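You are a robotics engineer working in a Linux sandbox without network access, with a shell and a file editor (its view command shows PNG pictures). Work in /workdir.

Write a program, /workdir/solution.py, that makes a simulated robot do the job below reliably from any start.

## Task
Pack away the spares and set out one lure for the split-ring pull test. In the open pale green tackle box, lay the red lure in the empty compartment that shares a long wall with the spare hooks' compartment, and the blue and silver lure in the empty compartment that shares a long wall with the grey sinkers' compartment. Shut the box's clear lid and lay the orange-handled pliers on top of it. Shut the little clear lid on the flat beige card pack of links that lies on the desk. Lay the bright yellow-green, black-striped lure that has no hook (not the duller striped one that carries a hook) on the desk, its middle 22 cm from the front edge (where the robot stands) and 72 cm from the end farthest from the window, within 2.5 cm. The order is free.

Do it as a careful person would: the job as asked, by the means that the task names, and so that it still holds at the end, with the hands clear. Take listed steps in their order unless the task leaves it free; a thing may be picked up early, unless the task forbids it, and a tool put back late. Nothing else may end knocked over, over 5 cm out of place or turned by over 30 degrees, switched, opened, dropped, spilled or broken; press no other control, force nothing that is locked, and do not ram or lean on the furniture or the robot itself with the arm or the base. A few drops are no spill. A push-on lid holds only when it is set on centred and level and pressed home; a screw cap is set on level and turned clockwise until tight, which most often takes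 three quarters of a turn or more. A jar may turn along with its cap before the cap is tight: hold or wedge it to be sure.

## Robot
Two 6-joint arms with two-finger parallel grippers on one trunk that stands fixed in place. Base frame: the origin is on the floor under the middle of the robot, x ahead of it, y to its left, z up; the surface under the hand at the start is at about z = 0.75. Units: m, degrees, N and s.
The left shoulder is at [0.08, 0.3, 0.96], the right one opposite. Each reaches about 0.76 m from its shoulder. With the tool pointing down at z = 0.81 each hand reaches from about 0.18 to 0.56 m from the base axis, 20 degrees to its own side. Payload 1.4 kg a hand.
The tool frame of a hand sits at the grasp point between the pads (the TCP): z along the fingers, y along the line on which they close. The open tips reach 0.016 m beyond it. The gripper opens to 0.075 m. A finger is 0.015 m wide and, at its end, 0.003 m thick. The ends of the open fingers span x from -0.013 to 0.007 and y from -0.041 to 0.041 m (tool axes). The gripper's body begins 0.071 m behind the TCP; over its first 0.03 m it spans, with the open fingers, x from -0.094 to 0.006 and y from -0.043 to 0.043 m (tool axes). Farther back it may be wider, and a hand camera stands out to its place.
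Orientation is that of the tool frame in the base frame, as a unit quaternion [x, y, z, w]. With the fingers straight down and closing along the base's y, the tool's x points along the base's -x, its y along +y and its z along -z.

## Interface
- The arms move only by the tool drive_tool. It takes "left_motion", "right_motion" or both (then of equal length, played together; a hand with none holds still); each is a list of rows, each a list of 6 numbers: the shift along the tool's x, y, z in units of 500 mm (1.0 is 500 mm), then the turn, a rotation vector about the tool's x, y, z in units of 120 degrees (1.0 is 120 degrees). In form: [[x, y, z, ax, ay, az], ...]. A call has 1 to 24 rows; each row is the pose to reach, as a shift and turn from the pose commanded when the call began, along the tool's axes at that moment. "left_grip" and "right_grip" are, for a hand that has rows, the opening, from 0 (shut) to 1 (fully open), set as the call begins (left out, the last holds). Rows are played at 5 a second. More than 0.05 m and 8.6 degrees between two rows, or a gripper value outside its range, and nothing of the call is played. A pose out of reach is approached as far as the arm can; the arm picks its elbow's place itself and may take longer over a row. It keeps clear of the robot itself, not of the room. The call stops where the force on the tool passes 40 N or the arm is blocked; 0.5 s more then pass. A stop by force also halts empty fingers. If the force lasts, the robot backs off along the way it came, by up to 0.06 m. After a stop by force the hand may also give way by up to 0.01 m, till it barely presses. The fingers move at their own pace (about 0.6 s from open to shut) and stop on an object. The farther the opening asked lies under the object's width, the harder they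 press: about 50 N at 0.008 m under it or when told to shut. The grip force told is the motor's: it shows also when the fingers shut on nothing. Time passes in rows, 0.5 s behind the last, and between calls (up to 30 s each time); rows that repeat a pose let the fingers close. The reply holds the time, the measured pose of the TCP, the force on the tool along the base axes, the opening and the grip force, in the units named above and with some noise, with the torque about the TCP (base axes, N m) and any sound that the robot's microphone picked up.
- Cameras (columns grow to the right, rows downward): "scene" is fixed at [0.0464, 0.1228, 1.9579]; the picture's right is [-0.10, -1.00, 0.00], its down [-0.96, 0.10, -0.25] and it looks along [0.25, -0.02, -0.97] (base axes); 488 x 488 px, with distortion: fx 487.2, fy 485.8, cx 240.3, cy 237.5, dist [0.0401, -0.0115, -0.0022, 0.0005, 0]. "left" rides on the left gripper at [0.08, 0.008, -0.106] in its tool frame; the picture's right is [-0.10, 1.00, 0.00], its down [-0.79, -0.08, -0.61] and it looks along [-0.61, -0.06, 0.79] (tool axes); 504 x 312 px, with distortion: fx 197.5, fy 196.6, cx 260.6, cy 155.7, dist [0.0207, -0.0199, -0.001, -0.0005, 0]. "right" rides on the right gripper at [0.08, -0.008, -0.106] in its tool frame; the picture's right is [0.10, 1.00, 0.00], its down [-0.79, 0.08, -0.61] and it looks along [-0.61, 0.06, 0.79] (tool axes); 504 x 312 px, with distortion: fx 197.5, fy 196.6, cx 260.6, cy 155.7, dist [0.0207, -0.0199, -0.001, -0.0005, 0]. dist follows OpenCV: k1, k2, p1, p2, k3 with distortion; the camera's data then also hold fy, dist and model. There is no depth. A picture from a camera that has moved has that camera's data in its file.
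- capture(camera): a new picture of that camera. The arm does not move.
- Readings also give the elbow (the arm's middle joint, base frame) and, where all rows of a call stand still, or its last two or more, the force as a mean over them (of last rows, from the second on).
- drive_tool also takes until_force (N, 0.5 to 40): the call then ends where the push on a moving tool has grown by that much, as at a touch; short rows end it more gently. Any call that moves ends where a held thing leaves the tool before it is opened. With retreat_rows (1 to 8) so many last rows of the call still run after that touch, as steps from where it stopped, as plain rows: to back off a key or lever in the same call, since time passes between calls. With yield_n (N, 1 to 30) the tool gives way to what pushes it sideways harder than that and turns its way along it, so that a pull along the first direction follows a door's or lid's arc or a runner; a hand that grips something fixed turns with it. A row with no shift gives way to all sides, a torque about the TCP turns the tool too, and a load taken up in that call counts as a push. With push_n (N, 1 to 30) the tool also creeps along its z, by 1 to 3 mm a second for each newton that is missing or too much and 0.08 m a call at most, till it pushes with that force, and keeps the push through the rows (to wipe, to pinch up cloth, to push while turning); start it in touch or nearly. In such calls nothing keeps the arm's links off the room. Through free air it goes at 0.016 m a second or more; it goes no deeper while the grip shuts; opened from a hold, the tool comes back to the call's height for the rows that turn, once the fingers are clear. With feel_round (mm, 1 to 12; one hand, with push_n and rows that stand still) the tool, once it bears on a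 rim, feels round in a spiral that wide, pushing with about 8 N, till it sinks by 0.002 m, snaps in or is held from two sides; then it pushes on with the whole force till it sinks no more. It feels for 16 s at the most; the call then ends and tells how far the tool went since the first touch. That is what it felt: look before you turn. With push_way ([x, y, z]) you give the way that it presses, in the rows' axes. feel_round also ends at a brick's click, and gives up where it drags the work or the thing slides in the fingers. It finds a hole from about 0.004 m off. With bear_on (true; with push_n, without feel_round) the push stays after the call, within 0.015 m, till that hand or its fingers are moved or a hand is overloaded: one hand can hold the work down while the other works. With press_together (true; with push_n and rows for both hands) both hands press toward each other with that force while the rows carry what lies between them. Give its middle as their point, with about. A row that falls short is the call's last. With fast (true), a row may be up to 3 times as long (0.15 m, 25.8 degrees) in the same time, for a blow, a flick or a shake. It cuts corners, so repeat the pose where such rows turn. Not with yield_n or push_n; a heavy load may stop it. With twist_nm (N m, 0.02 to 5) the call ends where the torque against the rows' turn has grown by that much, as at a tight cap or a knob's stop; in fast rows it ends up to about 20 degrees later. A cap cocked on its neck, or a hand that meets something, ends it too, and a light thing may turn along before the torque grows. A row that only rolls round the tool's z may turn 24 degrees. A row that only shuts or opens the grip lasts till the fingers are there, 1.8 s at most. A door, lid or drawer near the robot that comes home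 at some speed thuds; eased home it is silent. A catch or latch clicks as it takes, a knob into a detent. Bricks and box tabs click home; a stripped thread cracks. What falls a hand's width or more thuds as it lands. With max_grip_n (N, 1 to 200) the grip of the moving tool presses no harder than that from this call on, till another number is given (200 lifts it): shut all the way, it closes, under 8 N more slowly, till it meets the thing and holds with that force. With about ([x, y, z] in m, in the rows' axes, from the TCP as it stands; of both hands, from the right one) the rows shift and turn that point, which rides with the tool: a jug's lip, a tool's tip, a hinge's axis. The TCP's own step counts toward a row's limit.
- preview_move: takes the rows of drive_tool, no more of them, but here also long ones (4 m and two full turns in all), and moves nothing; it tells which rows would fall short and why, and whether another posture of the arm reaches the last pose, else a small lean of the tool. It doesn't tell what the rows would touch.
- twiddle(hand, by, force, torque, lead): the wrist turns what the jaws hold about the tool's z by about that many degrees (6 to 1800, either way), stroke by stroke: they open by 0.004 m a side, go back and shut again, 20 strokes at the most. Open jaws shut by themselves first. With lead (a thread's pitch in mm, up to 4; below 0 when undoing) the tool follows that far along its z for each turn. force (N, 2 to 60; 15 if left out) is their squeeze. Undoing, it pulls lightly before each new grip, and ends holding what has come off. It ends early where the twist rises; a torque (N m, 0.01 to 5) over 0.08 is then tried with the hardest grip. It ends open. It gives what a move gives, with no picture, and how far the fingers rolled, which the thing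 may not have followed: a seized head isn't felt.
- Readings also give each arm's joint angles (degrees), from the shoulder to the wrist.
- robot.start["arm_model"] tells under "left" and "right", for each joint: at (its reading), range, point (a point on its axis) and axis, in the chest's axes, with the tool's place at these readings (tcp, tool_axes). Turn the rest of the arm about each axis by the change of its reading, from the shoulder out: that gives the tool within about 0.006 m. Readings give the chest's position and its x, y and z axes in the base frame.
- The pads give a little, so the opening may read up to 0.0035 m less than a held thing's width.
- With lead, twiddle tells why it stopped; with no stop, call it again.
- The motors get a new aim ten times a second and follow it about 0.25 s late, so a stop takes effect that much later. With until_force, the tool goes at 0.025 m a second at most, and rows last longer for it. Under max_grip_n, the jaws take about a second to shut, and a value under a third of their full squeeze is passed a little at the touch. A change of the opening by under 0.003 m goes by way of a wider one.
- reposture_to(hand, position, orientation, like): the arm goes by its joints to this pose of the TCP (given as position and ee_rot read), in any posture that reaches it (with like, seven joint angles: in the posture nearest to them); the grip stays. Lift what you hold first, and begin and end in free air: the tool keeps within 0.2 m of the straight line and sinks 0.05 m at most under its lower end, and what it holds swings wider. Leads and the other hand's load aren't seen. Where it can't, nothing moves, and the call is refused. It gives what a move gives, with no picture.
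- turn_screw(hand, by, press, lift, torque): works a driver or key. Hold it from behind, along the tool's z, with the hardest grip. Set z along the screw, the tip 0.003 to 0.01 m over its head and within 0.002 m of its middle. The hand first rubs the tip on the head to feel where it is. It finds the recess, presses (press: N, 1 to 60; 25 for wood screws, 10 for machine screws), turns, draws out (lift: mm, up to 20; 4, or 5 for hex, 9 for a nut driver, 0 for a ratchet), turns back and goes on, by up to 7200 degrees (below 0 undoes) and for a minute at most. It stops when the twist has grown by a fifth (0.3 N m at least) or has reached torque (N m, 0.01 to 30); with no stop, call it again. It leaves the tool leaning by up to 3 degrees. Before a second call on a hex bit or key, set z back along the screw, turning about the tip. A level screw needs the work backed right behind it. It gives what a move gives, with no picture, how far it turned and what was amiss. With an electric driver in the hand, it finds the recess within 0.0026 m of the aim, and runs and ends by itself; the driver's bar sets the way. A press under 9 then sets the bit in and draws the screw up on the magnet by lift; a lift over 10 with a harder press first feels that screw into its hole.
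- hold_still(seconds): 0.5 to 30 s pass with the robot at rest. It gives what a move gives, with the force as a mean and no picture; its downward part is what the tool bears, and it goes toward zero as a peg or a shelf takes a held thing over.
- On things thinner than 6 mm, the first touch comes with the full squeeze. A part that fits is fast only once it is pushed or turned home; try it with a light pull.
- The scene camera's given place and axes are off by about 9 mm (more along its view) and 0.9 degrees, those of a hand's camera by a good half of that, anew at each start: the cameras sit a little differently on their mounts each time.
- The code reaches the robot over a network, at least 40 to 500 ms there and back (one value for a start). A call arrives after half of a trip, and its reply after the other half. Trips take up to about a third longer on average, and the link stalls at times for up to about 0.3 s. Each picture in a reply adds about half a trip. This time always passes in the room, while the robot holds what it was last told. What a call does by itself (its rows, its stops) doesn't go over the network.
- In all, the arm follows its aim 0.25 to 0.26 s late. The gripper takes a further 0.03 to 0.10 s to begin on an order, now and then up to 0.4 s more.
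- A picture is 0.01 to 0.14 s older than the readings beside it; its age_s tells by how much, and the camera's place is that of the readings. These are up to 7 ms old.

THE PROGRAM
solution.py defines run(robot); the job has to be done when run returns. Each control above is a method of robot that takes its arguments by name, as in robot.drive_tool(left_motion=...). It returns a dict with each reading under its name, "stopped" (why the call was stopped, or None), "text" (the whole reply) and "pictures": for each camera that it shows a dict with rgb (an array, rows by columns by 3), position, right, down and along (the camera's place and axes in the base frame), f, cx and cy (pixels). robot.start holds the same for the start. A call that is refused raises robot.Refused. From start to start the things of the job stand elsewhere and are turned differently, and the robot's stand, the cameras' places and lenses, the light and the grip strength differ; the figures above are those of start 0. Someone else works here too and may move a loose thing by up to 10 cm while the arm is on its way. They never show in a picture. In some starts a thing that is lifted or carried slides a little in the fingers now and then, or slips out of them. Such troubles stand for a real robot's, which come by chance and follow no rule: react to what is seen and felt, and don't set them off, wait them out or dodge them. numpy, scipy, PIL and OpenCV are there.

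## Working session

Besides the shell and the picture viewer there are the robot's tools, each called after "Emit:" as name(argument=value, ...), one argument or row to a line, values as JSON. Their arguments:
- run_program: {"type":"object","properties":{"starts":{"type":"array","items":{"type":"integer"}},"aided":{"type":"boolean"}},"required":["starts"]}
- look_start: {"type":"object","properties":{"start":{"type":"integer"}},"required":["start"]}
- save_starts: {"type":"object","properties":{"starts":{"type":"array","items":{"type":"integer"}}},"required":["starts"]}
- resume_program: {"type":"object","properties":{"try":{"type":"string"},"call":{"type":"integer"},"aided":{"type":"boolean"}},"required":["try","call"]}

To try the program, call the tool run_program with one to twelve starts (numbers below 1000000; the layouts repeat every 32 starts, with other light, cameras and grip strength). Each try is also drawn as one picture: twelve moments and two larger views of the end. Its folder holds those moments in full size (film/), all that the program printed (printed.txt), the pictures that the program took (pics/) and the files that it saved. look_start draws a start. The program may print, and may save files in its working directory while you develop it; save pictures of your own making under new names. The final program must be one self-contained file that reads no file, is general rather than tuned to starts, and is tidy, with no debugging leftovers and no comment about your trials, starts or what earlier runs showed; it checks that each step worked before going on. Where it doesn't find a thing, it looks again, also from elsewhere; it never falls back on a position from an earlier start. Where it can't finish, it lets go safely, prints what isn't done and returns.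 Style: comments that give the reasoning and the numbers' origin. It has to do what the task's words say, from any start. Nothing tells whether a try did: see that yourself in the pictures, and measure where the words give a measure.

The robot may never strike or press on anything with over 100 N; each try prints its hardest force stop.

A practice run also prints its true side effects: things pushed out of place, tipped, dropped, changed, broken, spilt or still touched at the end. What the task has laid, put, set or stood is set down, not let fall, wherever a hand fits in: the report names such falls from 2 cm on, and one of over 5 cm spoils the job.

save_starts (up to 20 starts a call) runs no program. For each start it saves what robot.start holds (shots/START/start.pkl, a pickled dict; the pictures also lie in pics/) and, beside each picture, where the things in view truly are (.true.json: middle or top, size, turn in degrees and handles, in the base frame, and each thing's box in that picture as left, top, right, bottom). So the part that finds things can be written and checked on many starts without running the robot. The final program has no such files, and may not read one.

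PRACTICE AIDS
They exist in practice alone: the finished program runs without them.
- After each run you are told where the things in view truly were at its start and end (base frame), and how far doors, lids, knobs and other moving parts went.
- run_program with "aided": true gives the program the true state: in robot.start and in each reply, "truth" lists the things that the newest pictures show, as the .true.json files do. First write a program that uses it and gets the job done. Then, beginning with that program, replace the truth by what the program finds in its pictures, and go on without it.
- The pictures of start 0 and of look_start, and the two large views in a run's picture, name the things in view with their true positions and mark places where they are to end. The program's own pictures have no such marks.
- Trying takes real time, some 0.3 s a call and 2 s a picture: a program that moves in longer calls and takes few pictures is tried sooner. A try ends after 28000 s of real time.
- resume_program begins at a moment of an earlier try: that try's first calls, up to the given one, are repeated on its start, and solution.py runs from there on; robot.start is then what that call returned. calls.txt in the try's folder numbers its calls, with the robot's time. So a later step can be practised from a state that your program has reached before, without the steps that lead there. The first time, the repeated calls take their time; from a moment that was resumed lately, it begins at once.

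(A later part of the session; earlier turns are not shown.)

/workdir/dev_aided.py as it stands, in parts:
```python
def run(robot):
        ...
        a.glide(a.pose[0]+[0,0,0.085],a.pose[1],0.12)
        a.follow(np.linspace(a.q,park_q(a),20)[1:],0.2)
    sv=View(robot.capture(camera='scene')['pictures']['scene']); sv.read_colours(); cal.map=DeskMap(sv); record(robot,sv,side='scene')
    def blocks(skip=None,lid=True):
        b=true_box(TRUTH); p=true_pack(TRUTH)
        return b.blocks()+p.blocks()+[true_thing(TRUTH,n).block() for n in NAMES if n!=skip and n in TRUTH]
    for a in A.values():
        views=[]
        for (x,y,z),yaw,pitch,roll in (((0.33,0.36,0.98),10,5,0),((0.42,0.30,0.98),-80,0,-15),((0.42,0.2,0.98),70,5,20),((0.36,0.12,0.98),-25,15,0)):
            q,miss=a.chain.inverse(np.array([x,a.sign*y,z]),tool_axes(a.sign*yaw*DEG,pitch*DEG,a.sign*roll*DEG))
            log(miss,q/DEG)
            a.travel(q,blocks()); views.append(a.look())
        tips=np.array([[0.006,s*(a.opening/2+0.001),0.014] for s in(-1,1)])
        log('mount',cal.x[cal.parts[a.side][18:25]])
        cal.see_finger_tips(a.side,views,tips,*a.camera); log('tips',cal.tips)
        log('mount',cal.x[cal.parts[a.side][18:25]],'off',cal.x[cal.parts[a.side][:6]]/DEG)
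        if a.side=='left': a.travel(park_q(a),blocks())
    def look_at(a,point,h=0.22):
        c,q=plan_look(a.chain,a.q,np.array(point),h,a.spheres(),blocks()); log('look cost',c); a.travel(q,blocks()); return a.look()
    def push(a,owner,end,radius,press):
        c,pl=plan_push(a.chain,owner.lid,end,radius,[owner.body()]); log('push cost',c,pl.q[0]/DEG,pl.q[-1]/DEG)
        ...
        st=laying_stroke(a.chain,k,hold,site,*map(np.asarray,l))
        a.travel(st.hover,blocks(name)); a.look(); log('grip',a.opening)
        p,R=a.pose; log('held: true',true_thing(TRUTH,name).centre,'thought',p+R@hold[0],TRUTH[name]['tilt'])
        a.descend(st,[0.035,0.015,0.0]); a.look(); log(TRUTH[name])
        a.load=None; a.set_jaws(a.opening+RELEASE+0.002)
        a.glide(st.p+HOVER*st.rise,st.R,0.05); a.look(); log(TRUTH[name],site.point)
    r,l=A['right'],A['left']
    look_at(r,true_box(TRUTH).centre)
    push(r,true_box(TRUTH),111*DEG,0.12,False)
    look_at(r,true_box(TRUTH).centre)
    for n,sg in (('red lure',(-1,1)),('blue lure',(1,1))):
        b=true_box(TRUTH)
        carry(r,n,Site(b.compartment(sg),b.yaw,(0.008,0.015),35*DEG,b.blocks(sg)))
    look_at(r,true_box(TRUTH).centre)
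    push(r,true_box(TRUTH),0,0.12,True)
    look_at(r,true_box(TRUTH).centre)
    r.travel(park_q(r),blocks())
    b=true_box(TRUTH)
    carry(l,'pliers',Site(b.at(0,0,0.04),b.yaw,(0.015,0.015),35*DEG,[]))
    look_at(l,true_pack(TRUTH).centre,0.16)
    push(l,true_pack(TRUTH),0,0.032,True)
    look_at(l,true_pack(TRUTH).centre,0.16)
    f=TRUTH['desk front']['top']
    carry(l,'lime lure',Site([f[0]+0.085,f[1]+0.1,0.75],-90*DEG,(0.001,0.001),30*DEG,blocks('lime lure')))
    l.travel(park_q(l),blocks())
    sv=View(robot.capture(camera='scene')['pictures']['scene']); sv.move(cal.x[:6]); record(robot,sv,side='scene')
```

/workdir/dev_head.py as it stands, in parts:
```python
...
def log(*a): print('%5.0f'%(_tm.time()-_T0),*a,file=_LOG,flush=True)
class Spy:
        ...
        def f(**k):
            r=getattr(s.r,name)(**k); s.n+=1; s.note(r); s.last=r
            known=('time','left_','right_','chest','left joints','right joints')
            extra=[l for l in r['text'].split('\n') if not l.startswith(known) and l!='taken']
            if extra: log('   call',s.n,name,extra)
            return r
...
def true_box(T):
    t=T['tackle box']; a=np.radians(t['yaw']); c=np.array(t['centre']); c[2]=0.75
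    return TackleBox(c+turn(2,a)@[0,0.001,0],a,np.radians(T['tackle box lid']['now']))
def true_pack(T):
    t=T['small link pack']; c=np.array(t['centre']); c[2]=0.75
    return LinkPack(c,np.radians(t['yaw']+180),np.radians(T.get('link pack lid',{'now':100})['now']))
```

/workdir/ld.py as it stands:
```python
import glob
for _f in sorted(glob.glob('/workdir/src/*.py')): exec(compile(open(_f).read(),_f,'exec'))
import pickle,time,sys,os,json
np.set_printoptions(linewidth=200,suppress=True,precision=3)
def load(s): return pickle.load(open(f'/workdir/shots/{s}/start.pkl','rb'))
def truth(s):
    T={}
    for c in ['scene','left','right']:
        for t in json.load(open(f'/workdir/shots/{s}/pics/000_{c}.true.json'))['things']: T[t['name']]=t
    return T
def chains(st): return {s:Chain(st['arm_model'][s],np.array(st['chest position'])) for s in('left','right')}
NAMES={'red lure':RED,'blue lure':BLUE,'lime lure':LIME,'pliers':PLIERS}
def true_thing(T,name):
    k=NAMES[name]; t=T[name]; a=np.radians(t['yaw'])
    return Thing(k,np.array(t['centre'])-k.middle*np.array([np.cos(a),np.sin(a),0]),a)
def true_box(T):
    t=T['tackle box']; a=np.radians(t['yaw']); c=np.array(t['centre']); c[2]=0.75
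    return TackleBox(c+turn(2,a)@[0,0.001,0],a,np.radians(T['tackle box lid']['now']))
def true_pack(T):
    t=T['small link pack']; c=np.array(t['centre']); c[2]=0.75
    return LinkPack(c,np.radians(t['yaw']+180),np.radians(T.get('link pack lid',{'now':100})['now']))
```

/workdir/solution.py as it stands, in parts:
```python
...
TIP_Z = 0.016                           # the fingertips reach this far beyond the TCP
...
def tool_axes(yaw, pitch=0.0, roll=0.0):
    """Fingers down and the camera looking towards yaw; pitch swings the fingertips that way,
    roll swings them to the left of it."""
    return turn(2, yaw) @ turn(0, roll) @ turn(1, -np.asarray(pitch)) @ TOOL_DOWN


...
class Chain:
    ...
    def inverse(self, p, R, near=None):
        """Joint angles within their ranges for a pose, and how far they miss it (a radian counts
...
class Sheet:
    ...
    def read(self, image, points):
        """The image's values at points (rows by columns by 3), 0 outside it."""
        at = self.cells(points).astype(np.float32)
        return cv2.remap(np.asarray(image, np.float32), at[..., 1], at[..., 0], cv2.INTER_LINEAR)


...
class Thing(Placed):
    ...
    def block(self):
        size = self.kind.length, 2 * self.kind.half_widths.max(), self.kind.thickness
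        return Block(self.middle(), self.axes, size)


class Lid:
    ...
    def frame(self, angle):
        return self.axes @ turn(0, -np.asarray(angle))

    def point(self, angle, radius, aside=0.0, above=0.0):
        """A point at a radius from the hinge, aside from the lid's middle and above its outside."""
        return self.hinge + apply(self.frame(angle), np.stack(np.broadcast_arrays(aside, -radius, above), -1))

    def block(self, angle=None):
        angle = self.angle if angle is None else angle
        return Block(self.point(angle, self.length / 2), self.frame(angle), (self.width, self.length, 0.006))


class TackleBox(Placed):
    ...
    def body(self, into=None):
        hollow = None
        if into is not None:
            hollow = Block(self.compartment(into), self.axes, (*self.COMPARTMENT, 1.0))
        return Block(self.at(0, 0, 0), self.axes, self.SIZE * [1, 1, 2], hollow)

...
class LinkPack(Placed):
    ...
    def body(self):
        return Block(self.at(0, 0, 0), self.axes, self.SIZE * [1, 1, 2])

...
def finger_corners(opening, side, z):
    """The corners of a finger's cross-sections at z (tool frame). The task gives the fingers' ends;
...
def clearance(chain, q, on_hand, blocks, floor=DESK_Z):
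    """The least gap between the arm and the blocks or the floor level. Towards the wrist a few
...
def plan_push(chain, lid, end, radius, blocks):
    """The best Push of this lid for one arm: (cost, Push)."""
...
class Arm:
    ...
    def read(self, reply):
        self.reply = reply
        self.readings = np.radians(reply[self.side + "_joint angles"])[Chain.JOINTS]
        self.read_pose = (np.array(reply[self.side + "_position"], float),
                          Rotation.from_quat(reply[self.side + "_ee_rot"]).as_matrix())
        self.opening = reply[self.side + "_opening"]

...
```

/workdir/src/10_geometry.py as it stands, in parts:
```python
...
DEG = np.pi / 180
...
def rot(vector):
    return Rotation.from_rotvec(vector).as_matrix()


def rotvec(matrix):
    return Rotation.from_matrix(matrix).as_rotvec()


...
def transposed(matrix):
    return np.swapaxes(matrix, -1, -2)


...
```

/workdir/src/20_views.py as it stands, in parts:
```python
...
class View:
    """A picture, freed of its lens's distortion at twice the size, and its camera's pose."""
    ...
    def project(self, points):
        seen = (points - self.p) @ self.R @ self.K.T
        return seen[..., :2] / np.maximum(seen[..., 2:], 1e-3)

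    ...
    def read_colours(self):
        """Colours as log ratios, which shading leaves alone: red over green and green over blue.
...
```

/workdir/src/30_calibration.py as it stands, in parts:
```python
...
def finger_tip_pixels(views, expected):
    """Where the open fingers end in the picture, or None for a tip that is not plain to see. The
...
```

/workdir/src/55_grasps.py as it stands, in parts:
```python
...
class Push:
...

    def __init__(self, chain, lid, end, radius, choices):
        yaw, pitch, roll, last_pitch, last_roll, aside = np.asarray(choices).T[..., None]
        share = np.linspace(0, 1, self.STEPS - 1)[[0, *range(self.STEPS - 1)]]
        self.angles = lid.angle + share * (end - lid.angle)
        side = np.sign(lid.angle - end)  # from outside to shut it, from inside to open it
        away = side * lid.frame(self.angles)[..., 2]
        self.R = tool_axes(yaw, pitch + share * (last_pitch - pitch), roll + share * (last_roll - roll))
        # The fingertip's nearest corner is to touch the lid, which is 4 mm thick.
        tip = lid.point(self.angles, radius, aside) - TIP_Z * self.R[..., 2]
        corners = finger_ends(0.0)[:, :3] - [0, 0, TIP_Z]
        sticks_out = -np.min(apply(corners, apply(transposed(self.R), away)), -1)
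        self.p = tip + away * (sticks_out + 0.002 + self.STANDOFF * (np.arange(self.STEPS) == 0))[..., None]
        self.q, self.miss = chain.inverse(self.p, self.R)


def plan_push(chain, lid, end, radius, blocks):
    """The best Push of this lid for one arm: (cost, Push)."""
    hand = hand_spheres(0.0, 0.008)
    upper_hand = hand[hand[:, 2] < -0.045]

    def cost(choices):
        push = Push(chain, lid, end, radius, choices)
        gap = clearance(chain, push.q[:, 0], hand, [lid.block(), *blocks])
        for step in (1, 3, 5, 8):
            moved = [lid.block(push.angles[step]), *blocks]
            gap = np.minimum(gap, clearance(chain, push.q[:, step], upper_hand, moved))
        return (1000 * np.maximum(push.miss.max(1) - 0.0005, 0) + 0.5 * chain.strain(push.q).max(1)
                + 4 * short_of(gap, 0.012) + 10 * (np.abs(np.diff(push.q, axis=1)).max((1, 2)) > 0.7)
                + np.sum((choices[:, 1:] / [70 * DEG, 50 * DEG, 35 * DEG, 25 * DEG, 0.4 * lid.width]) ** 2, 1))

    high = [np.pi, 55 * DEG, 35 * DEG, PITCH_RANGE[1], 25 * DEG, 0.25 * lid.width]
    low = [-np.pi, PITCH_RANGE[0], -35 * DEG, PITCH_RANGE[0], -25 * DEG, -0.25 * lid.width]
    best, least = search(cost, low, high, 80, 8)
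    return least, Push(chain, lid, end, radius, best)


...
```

```bash
cd /workdir; python3 - <<'E'
s=open('src/10_geometry.py').read()
s=s.replace('''    return Rotation.from_rotvec(vector).as_matrix()
''','''    return Rotation.from_rotvec(np.reshape(vector, (-1, 3))).as_matrix().reshape(np.shape(vector) + (3,))
''').replace('''    return Rotation.from_matrix(matrix).as_rotvec()
''','''    """The rotation vector of a turn, or a stack of turns, of less than 180 degrees."""
    sine = (matrix - transposed(matrix))[..., [2, 0, 1], [1, 2, 0]] / 2
    size = np.linalg.norm(sine, axis=-1, keepdims=True) + 1e-12
    return sine / size * np.arctan2(size, (np.trace(matrix, 0, -2, -1)[..., None] - 1) / 2)
''')
open('src/10_geometry.py','w').write(s)
E
cat runs/007_start0/log.txt
cat > t5.py <<'E'
exec(open('ld.py').read())
ch=chains(load(0))
for s in map(int,sys.argv[1:]):
    T=truth(s); box=true_box(T); pack=true_pack(T); t=time.time()
    o=f'{s:2d} yaw {box.yaw/DEG:4.0f} '
    o+=' open %.1f'%plan_push(ch['right'],box.lid,111*DEG,0.12,[box.body()])[0]
    box.lid.angle=111*DEG
    o+=' shut %.1f %.1f'%tuple(plan_push(ch[a],box.lid,0,0.12,[box.body()])[0] for a in ('right','left'))
    o+=' pack %.1f'%plan_push(ch['left'],pack.lid,0,0.032,[pack.body()])[0]
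    print(o,'%.0fs'%(time.time()-t))
E
python3 t5.py 0 8 10 18 19 21 28; cat src/*.py dev_head.py dev_aided.py > solution.py
```

```text
   16 1.3128736236799577e-15 [-12.2772   5.896   97.7384  71.3659  89.7998  -2.2626]
   24 look left call 7 True [-3.8 -8.4 -7.2] [-1.35  2.71 -0.43] 0.6
   24 0.10747289993430963 [  5.0246  38.8531  50.9989  85.      86.1607 -75.4607]
   34 look left call 9 True [-3.5  4.1  3.1] [0.49 0.41 0.25] 0.7
   34 0.16952972436457833 [12.2564 52.8544 32.     85.     97.5715 82.6662]
   45 look left call 11 True [ 0.3  3.2 -2.1] [0.42 0.57 0.07] 0.6
   45 4.505795104061639e-15 [30.9894 12.7074 89.7049 62.6623 91.5461  5.7926]
   55 look left call 13 True [-0.1  0.9 -0.1] [ 0.48 -0.33 -0.07] 1.2
   55 mount [-0.0018  0.0003  0.0012 -0.0019 -0.0022 -0.0022 -0.001 ]
   55 tips [array([419.9091, 287.0455]), array([646.8556, 269.0556])]
   55 mount [-0.0029 -0.0046  0.0065 -0.0015 -0.0011 -0.0064  0.0009] off [-0.2047  0.0279 -0.1659  3.1538 -0.1841 -1.0497]
   62 1.3171785061230367e-15 [-12.3014   5.8918  97.7543  71.3522  89.8007  -2.2981]
   69 look right call 16 True [-2.6 -5.3  0. ] [ 0.47  1.92 -0.67] 0.5
   69 0.10713373882100084 [  4.9905  38.806   51.1069  85.      86.1736 -75.5052]
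   79 look right call 18 True [-7.2  1.4 -1.4] [-0.18  0.47  0.06] 0.8
   79 0.1693567097605646 [12.2305 52.8832 32.     85.     97.584  82.63  ]
   97 look right call 20 True [-1.2  2.8 -2.4] [-0.5   0.18  0.09] 0.7
   97 4.488782334292454e-15 [30.9728 12.6782 89.7549 62.6388 91.5449  5.7652]
  110 look right call 22 True [-2.1 -2.3 -1.1] [-0.38  0.1  -0.13] 1.1
  110 mount [ 0.0009  0.0034  0.0025 -0.0039  0.0017  0.0021 -0.002 ]
  111 tips [array([399.6667, 264.2564]), array([634.4625, 284.1   ])]
  111 mount [ 0.0006 -0.003   0.0102 -0.0039  0.0008  0.002   0.0009] off [ 0.0528  0.0458 -0.3278  2.2956  0.395   0.3965]
  111 look cost 0.2954977316257839
  121 look right call 24 True [-0.6 -2.7 -0.5] [-0.19  0.11 -0.07] 0.6
 0 yaw  -90  open 0.1 shut 3.4 4.9 pack 0.0 4s
 8 yaw  -80  open 1.0 shut 4.9 17.6 pack 0.0 4s
10 yaw -130  open 0.1 shut 0.7 232.1 pack 0.0 4s
18 yaw  -84  open 0.6 shut 4.8 6.4 pack 0.0 4s
19 yaw  -10  open 0.4 shut 1.3 1.0 pack 0.0 4s
21 yaw   10  open 0.1 shut 0.2 1.9 pack 0.0 5s
28 yaw  -90  open 0.7 shut 4.5 5.9 pack 0.0 4s
```

```bash
cd /workdir; cat > t6.py <<'E'
exec(open('ld.py').read())
R_={}
for sd in ('left','right'):
    res=[]
    for s in range(32):
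        d=load(s); v=View(d['pictures'][sd]); v.read_colours()
        v.p=np.array([0.08,0.008*(1 if sd=='left' else -1),-0.106]); R=Rotation.from_quat(d[sd+'_ee_rot']).as_matrix(); v.R=R.T@v.R
        tips=np.array([[0.006,k*(0.075/2+0.001),0.014] for k in(-1,1)])
        e=v.project(tips); f=finger_tip_pixels([v],e)
        if f[0] is None or f[1] is None: continue
        # point pair symmetric about its middle, 77 mm apart
        r=least_squares(lambda m:(v.project(tips+m)-f).ravel(),np.zeros(3)) if (least_squares:=__import__('scipy.optimize').optimize.least_squares) else 0
        res.append(np.r_[r.x*1000,r.fun])
    res=np.array(res); print(sd,len(res)); print(res[:8]); print('median',np.median(res,0),'mean',res.mean(0),'sd',res.std(0))
E
python3 t6.py
```

```text
left 29
[[ 1.592  4.051 -7.202  0.018  0.23  -0.018 -0.222]
 [ 1.701 -0.313  5.199 -0.052 -0.621  0.05   0.602]
 [ 1.411  1.275  3.106 -0.007 -0.089  0.007  0.087]
 [ 2.028 -1.268 -8.662  0.075  0.908 -0.072 -0.878]
 [ 6.187 -4.118 -6.383  0.083  0.955 -0.08  -0.921]
 [ 1.086 -1.954 -0.462 -0.062 -0.725  0.06   0.702]
 [ 4.449  3.098  3.18   0.072  0.838 -0.07  -0.812]
 [ 4.848 -5.207 -2.413  0.063  0.756 -0.061 -0.731]]
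median [ 1.411  0.299 -1.695  0.023  0.266 -0.022 -0.258] mean [ 1.021  0.039 -1.184  0.025  0.299 -0.024 -0.29 ] sd [3.762 3.555 4.346 0.098 1.182 0.095 1.145]
right 31
[[  5.219  -2.02  -10.156   0.044  -0.524  -0.046   0.543]
 [  1.457   1.515   2.236   0.007  -0.077  -0.007   0.079]
 [  0.061  -1.002   2.101   0.046  -0.543  -0.047   0.561]
 [ -0.647   2.237   1.82    0.031  -0.366  -0.032   0.378]
 [ -4.573  -9.539   3.504  -0.125   1.517   0.129  -1.565]
 [-13.499   1.399   0.39    0.149  -1.929  -0.154   1.989]
 [  5.881   0.464  -8.144   0.004  -0.047  -0.004   0.049]
 [  3.153   0.572  -1.22    0.002  -0.018  -0.002   0.019]]
median [ 1.274 -0.768 -0.35   0.006 -0.076 -0.006  0.079] mean [ 0.791 -0.837 -1.713  0.009 -0.106 -0.009  0.11 ] sd [5.121 2.904 5.643 0.053 0.64  0.054 0.661]
```

```bash
cd /workdir; cat >> ld.py <<'E'
def recs(d):
    out=[]
    with open(d+'/rec.pkl','rb') as f:
        while True:
            try: out.append(pickle.load(f))
            except EOFError: return out
def view_of(e):
    v=View(e['pic']); v.p,v.R=e['p'],e['R']; v.clear=np.unpackbits(e['clear']).reshape(v.clear.shape); v.read_colours(); return v
E
cat > t6.py <<'E'
exec(open('ld.py').read())
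for e in recs('runs/007_start0')[1:]:
    v=View(e['pic']); p,R=e['read_pose']; print(e['side'],1000*R.T@(v.p-p),(R.T@v.R)[:,2],e['opening'])
L=pickle.load(open('runs/004_start0/log.pkl','rb'))['log']
for sd in('left','right'):
    a=[]
    for e in L[1:]:
        if e['side']!=sd: continue
        v=View(e['pic']); p=np.array(e['read'][sd+'_position']); R=Rotation.from_quat(e['read'][sd+'_ee_rot']).as_matrix()
        a.append(np.r_[1000*R.T@(v.p-p),(R.T@v.R).T.ravel()])
    print(np.round(np.mean(a,0),4).tolist(),np.std(a,0))
d=load(0); v=View(d['pictures']['right']); v.read_colours(); print(finger_tip_pixels([v],np.array([[400,264],[634,284]])))
E
python3 t6.py
```

```text
left [  79.579    6.549 -106.884] [-0.608 -0.059  0.791] 0.075
left [  78.556    7.863 -106.918] [-0.609 -0.06   0.791] 0.075
left [  80.135    7.348 -107.347] [-0.608 -0.059  0.792] 0.075
left [  78.912    7.049 -106.898] [-0.609 -0.059  0.791] 0.075
right [  80.332   -7.248 -105.659] [-0.609  0.059  0.791] 0.0754
right [  79.159   -7.777 -106.072] [-0.609  0.062  0.791] 0.0754
right [  80.637   -8.3   -106.119] [-0.609  0.059  0.791] 0.0754
right [  79.744   -7.164 -106.193] [-0.608  0.061  0.791] 0.0754
right [  78.693   -8.013 -105.935] [-0.609  0.061  0.791] 0.0754
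[79.565, 7.1764, -107.1091, -0.0965, 0.9953, 0.0002, -0.7874, -0.0762, -0.6117, -0.6088, -0.0592, 0.7911] [0.89  0.458 0.262 0.001 0.    0.001 0.    0.001 0.001 0.001 0.001 0.   ]
[79.7178, -7.4034, -105.92, 0.0984, 0.9951, 0.0004, -0.7872, 0.0781, -0.6118, -0.6088, 0.0599, 0.791] [0.513 0.467 0.176 0.001 0.    0.001 0.001 0.001 0.001 0.001 0.001 0.001]
[array([399.822, 264.37 ]), array([634.436, 282.979])]
```

```bash
cd /workdir; python3 - <<'E'
s=open('src/55_grasps.py').read()
a=s.index("        # The fingertip's nearest corner"); b=s.index("        self.q, self.miss = chain.inverse(self.p, self.R)\n\n\ndef plan_push")
s=s[:a]+'''        # Of the finger's points that are not beyond the lid's edge, the nearest is to touch the lid.
        radius = lid.length - overlap[0] - share * (overlap[1] - overlap[0])
        p = lid.point(self.angles, radius, aside) - TIP_Z * self.R[..., 2]
        finger = np.vstack([finger_corners(0.0, s, np.arange(TIP_Z, -0.06, -0.006))[:2] for s in (-1, 1)])
        points = (p - lid.hinge)[..., None, :] + finger.reshape(-1, 3) @ transposed(self.R)
        _, inward, above = np.moveaxis(points @ lid.frame(self.angles), -1, 0)
        gap = np.min(np.where(-inward < lid.length + 0.002, side * above, 1), -1)
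        self.p = p + away * (0.002 - gap + self.STANDOFF * (np.arange(self.STEPS) == 0))[..., None]
'''+s[b:]
s=s.replace("end, radius, choices","end, overlap, choices").replace("end, radius, blocks","end, overlap, blocks").replace("end, radius, best","end, overlap, best")
s=s.replace("gap = clearance(chain, push.q[:, 0], hand, [lid.block(), *blocks])","gap = clearance(chain, push.q[:, 0], hand, [lid.block(), *blocks]) + 0.002")
open('src/55_grasps.py','w').write(s)
s=open('dev_aided.py').read()
s=s.replace("((0.42,0.30,0.98),-80,0,-15),((0.42,0.2,0.98),70,5,20)","((0.44,0.30,0.98),-80,-10,20),((0.44,0.2,0.98),65,5,-25)")
s=s.replace("[[0.006,s*(a.opening/2+0.001),0.014]","[[0.007,s*(a.opening/2+0.001),0.0126]").replace(",0.12,False",",(0.022,0.022),False").replace(",0.12,True",",(0.018,0.022),True").replace(",0.032,True",",(0.010,0.010),True")
open('dev_aided.py','w').write(s)
s=open('t5.py').read().replace("0.12,","(0.018,0.022),").replace("0.032,","(0.01,0.01),")
open('t5.py','w').write(s)
E
python3 t5.py 0 8 10 18 19 21 28; cat src/*.py dev_head.py dev_aided.py > solution.py
python3 - <<'E'
exec(open('ld.py').read())
c=chains(load(0))['left']
for (x,y,z),yaw,pitch,roll in (((0.33,0.36,0.98),10,5,0),((0.44,0.30,0.98),-80,-10,20),((0.44,0.2,0.98),65,5,-25),((0.36,0.12,0.98),-25,15,0)):
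    q,m=c.inverse(np.array([x,y,z]),tool_axes(yaw*DEG,pitch*DEG,roll*DEG)); print(m,q/DEG)
E
```

```text
 0 yaw  -90  open 0.1 shut 0.1 1.8 pack 0.0 4s
 8 yaw  -80  open 0.9 shut 4.1 56.4 pack 0.0 4s
10 yaw -130  open 0.1 shut 0.1 575.1 pack 0.0 5s
18 yaw  -84  open 0.7 shut 2.0 53.9 pack 0.0 4s
19 yaw  -10  open 0.6 shut 0.3 1.1 pack 0.0 4s
21 yaw   10  open 0.1 shut 0.1 2.1 pack 0.0 4s
28 yaw  -90  open 0.6 shut 1.2 33.9 pack 0.0 4s
1.281573994264692e-15 [-12.277   5.896  97.738  71.366  89.8    -2.263]
9.904622257587299e-15 [ 13.329  12.95   95.131  57.347 107.028 -67.09 ]
3.737316439324288e-15 [  7.517   5.922 102.887  45.836  87.514  74.191]
4.707349025923297e-15 [30.989 12.707 89.705 62.662 91.546  5.793]
```

Emit:
run_program(
  starts=[0],
  aided=true,
)

```text
start 0: the program ran to its end; ended at 360 s after 176 calls; force stops 0; side effects: none; picture: runs/008_start0/film.png
truly, at the start (base frame, m): red lure middle [0.291, 0.016, 0.756], turned 101.0 degrees; back left tackle box compartment top [0.434, -0.131, 0.753], turned -90.0 degrees; blue lure middle [0.345, -0.382, 0.756], turned 65.0 degrees; back right tackle box compartment top [0.434, -0.229, 0.753], turned -90.0 degrees; tackle box lid middle [0.478, -0.18, 0.858], turned to 95.0 degrees (shut 0.0, open 115.0); link pack lid middle [0.41, 0.247, 0.782], turned to 100.0 degrees (shut 0.0, open 170.0); pliers middle [0.432, 0.002, 0.758], turned -172.0 degrees; tackle box middle [0.399, -0.18, 0.768], turned -90.0 degrees; lime lure middle [0.34, 0.137, 0.756], turned -90.0 degrees; desk front top [0.385, 0.02, 0.75], turned -90.0 degrees; link pack catch middle [0.41, 0.247, 0.801], turned to -0.0 degrees (shut 0.0, open 30.0); large sinker middle [0.352, -0.252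, 0.765], turned -90.0 degrees; small link pack middle [0.4, 0.25, 0.754], turned -90.0 degrees; middle sinker middle [0.375, -0.23, 0.764], turned -90.0 degrees; tackle box catch middle [0.476, -0.18, 0.931], turned to -0.0 degrees (shut 0.0, open 30.0); small sinker middle [0.355, -0.205, 0.762], turned -90.0 degrees
truly, at the end (base frame, m): red lure middle [0.47, -0.128, 0.759], turned 87.0 degrees; back left tackle box compartment top [0.453, -0.129, 0.753], turned -92.0 degrees; blue lure middle [0.466, -0.225, 0.759], turned -64.0 degrees; back right tackle box compartment top [0.45, -0.227, 0.753], turned -92.0 degrees; tackle box lid middle [0.417, -0.177, 0.788], turned to -0.0 degrees (shut 0.0, open 115.0); link pack lid middle [0.448, 0.244, 0.76], turned to -0.0 degrees (shut 0.0, open 170.0); pliers middle [0.425, -0.159, 0.797], turned 103.0 degrees; tackle box middle [0.416, -0.177, 0.768], turned -92.0 degrees; lime lure middle [0.497, 0.118, 0.756], turned -94.0 degrees; desk front top [0.385, 0.02, 0.75], turned -90.0 degrees; large sinker middle [0.404, -0.251, 0.765], turned -68.0 degrees
truly, parts that move: tackle box lid turns from 0 (shut) to 115 (open) degrees: 95 at the start, -0 to 115 on the way, -0 at the end; link pack lid turns from 0 (shut) to 170 (open) degrees: 100 at the start, -0 to 100 on the way, -0 at the end; link pack catch turns from 0 (shut) to 30 (open) degrees: -0 at the start, -0 to -0 on the way, -0 at the end; tackle box catch turns from 0 (shut) to 30 (open) degrees: -0 at the start, -0 to 6.1 on the way, -0 at the end; scale hook turns from -100 (shut) to 100 (open) degrees: -0.1 at the start, -0.1 to -0.1 on the way, -0.1 at the end; battery lid turns from 0 (shut) to 120 (open) degrees: -0 at the start, -0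 to -0 on the way, -0 at the end; scale power button slides from 0 (shut) to 2 (open) mm: -0 at the start, -0 to -0 on the way, -0 at the end; scale zero button slides from 0 (shut) to 2 (open) mm: -0 at the start, -0 to -0 on the way, -0 at the end
```

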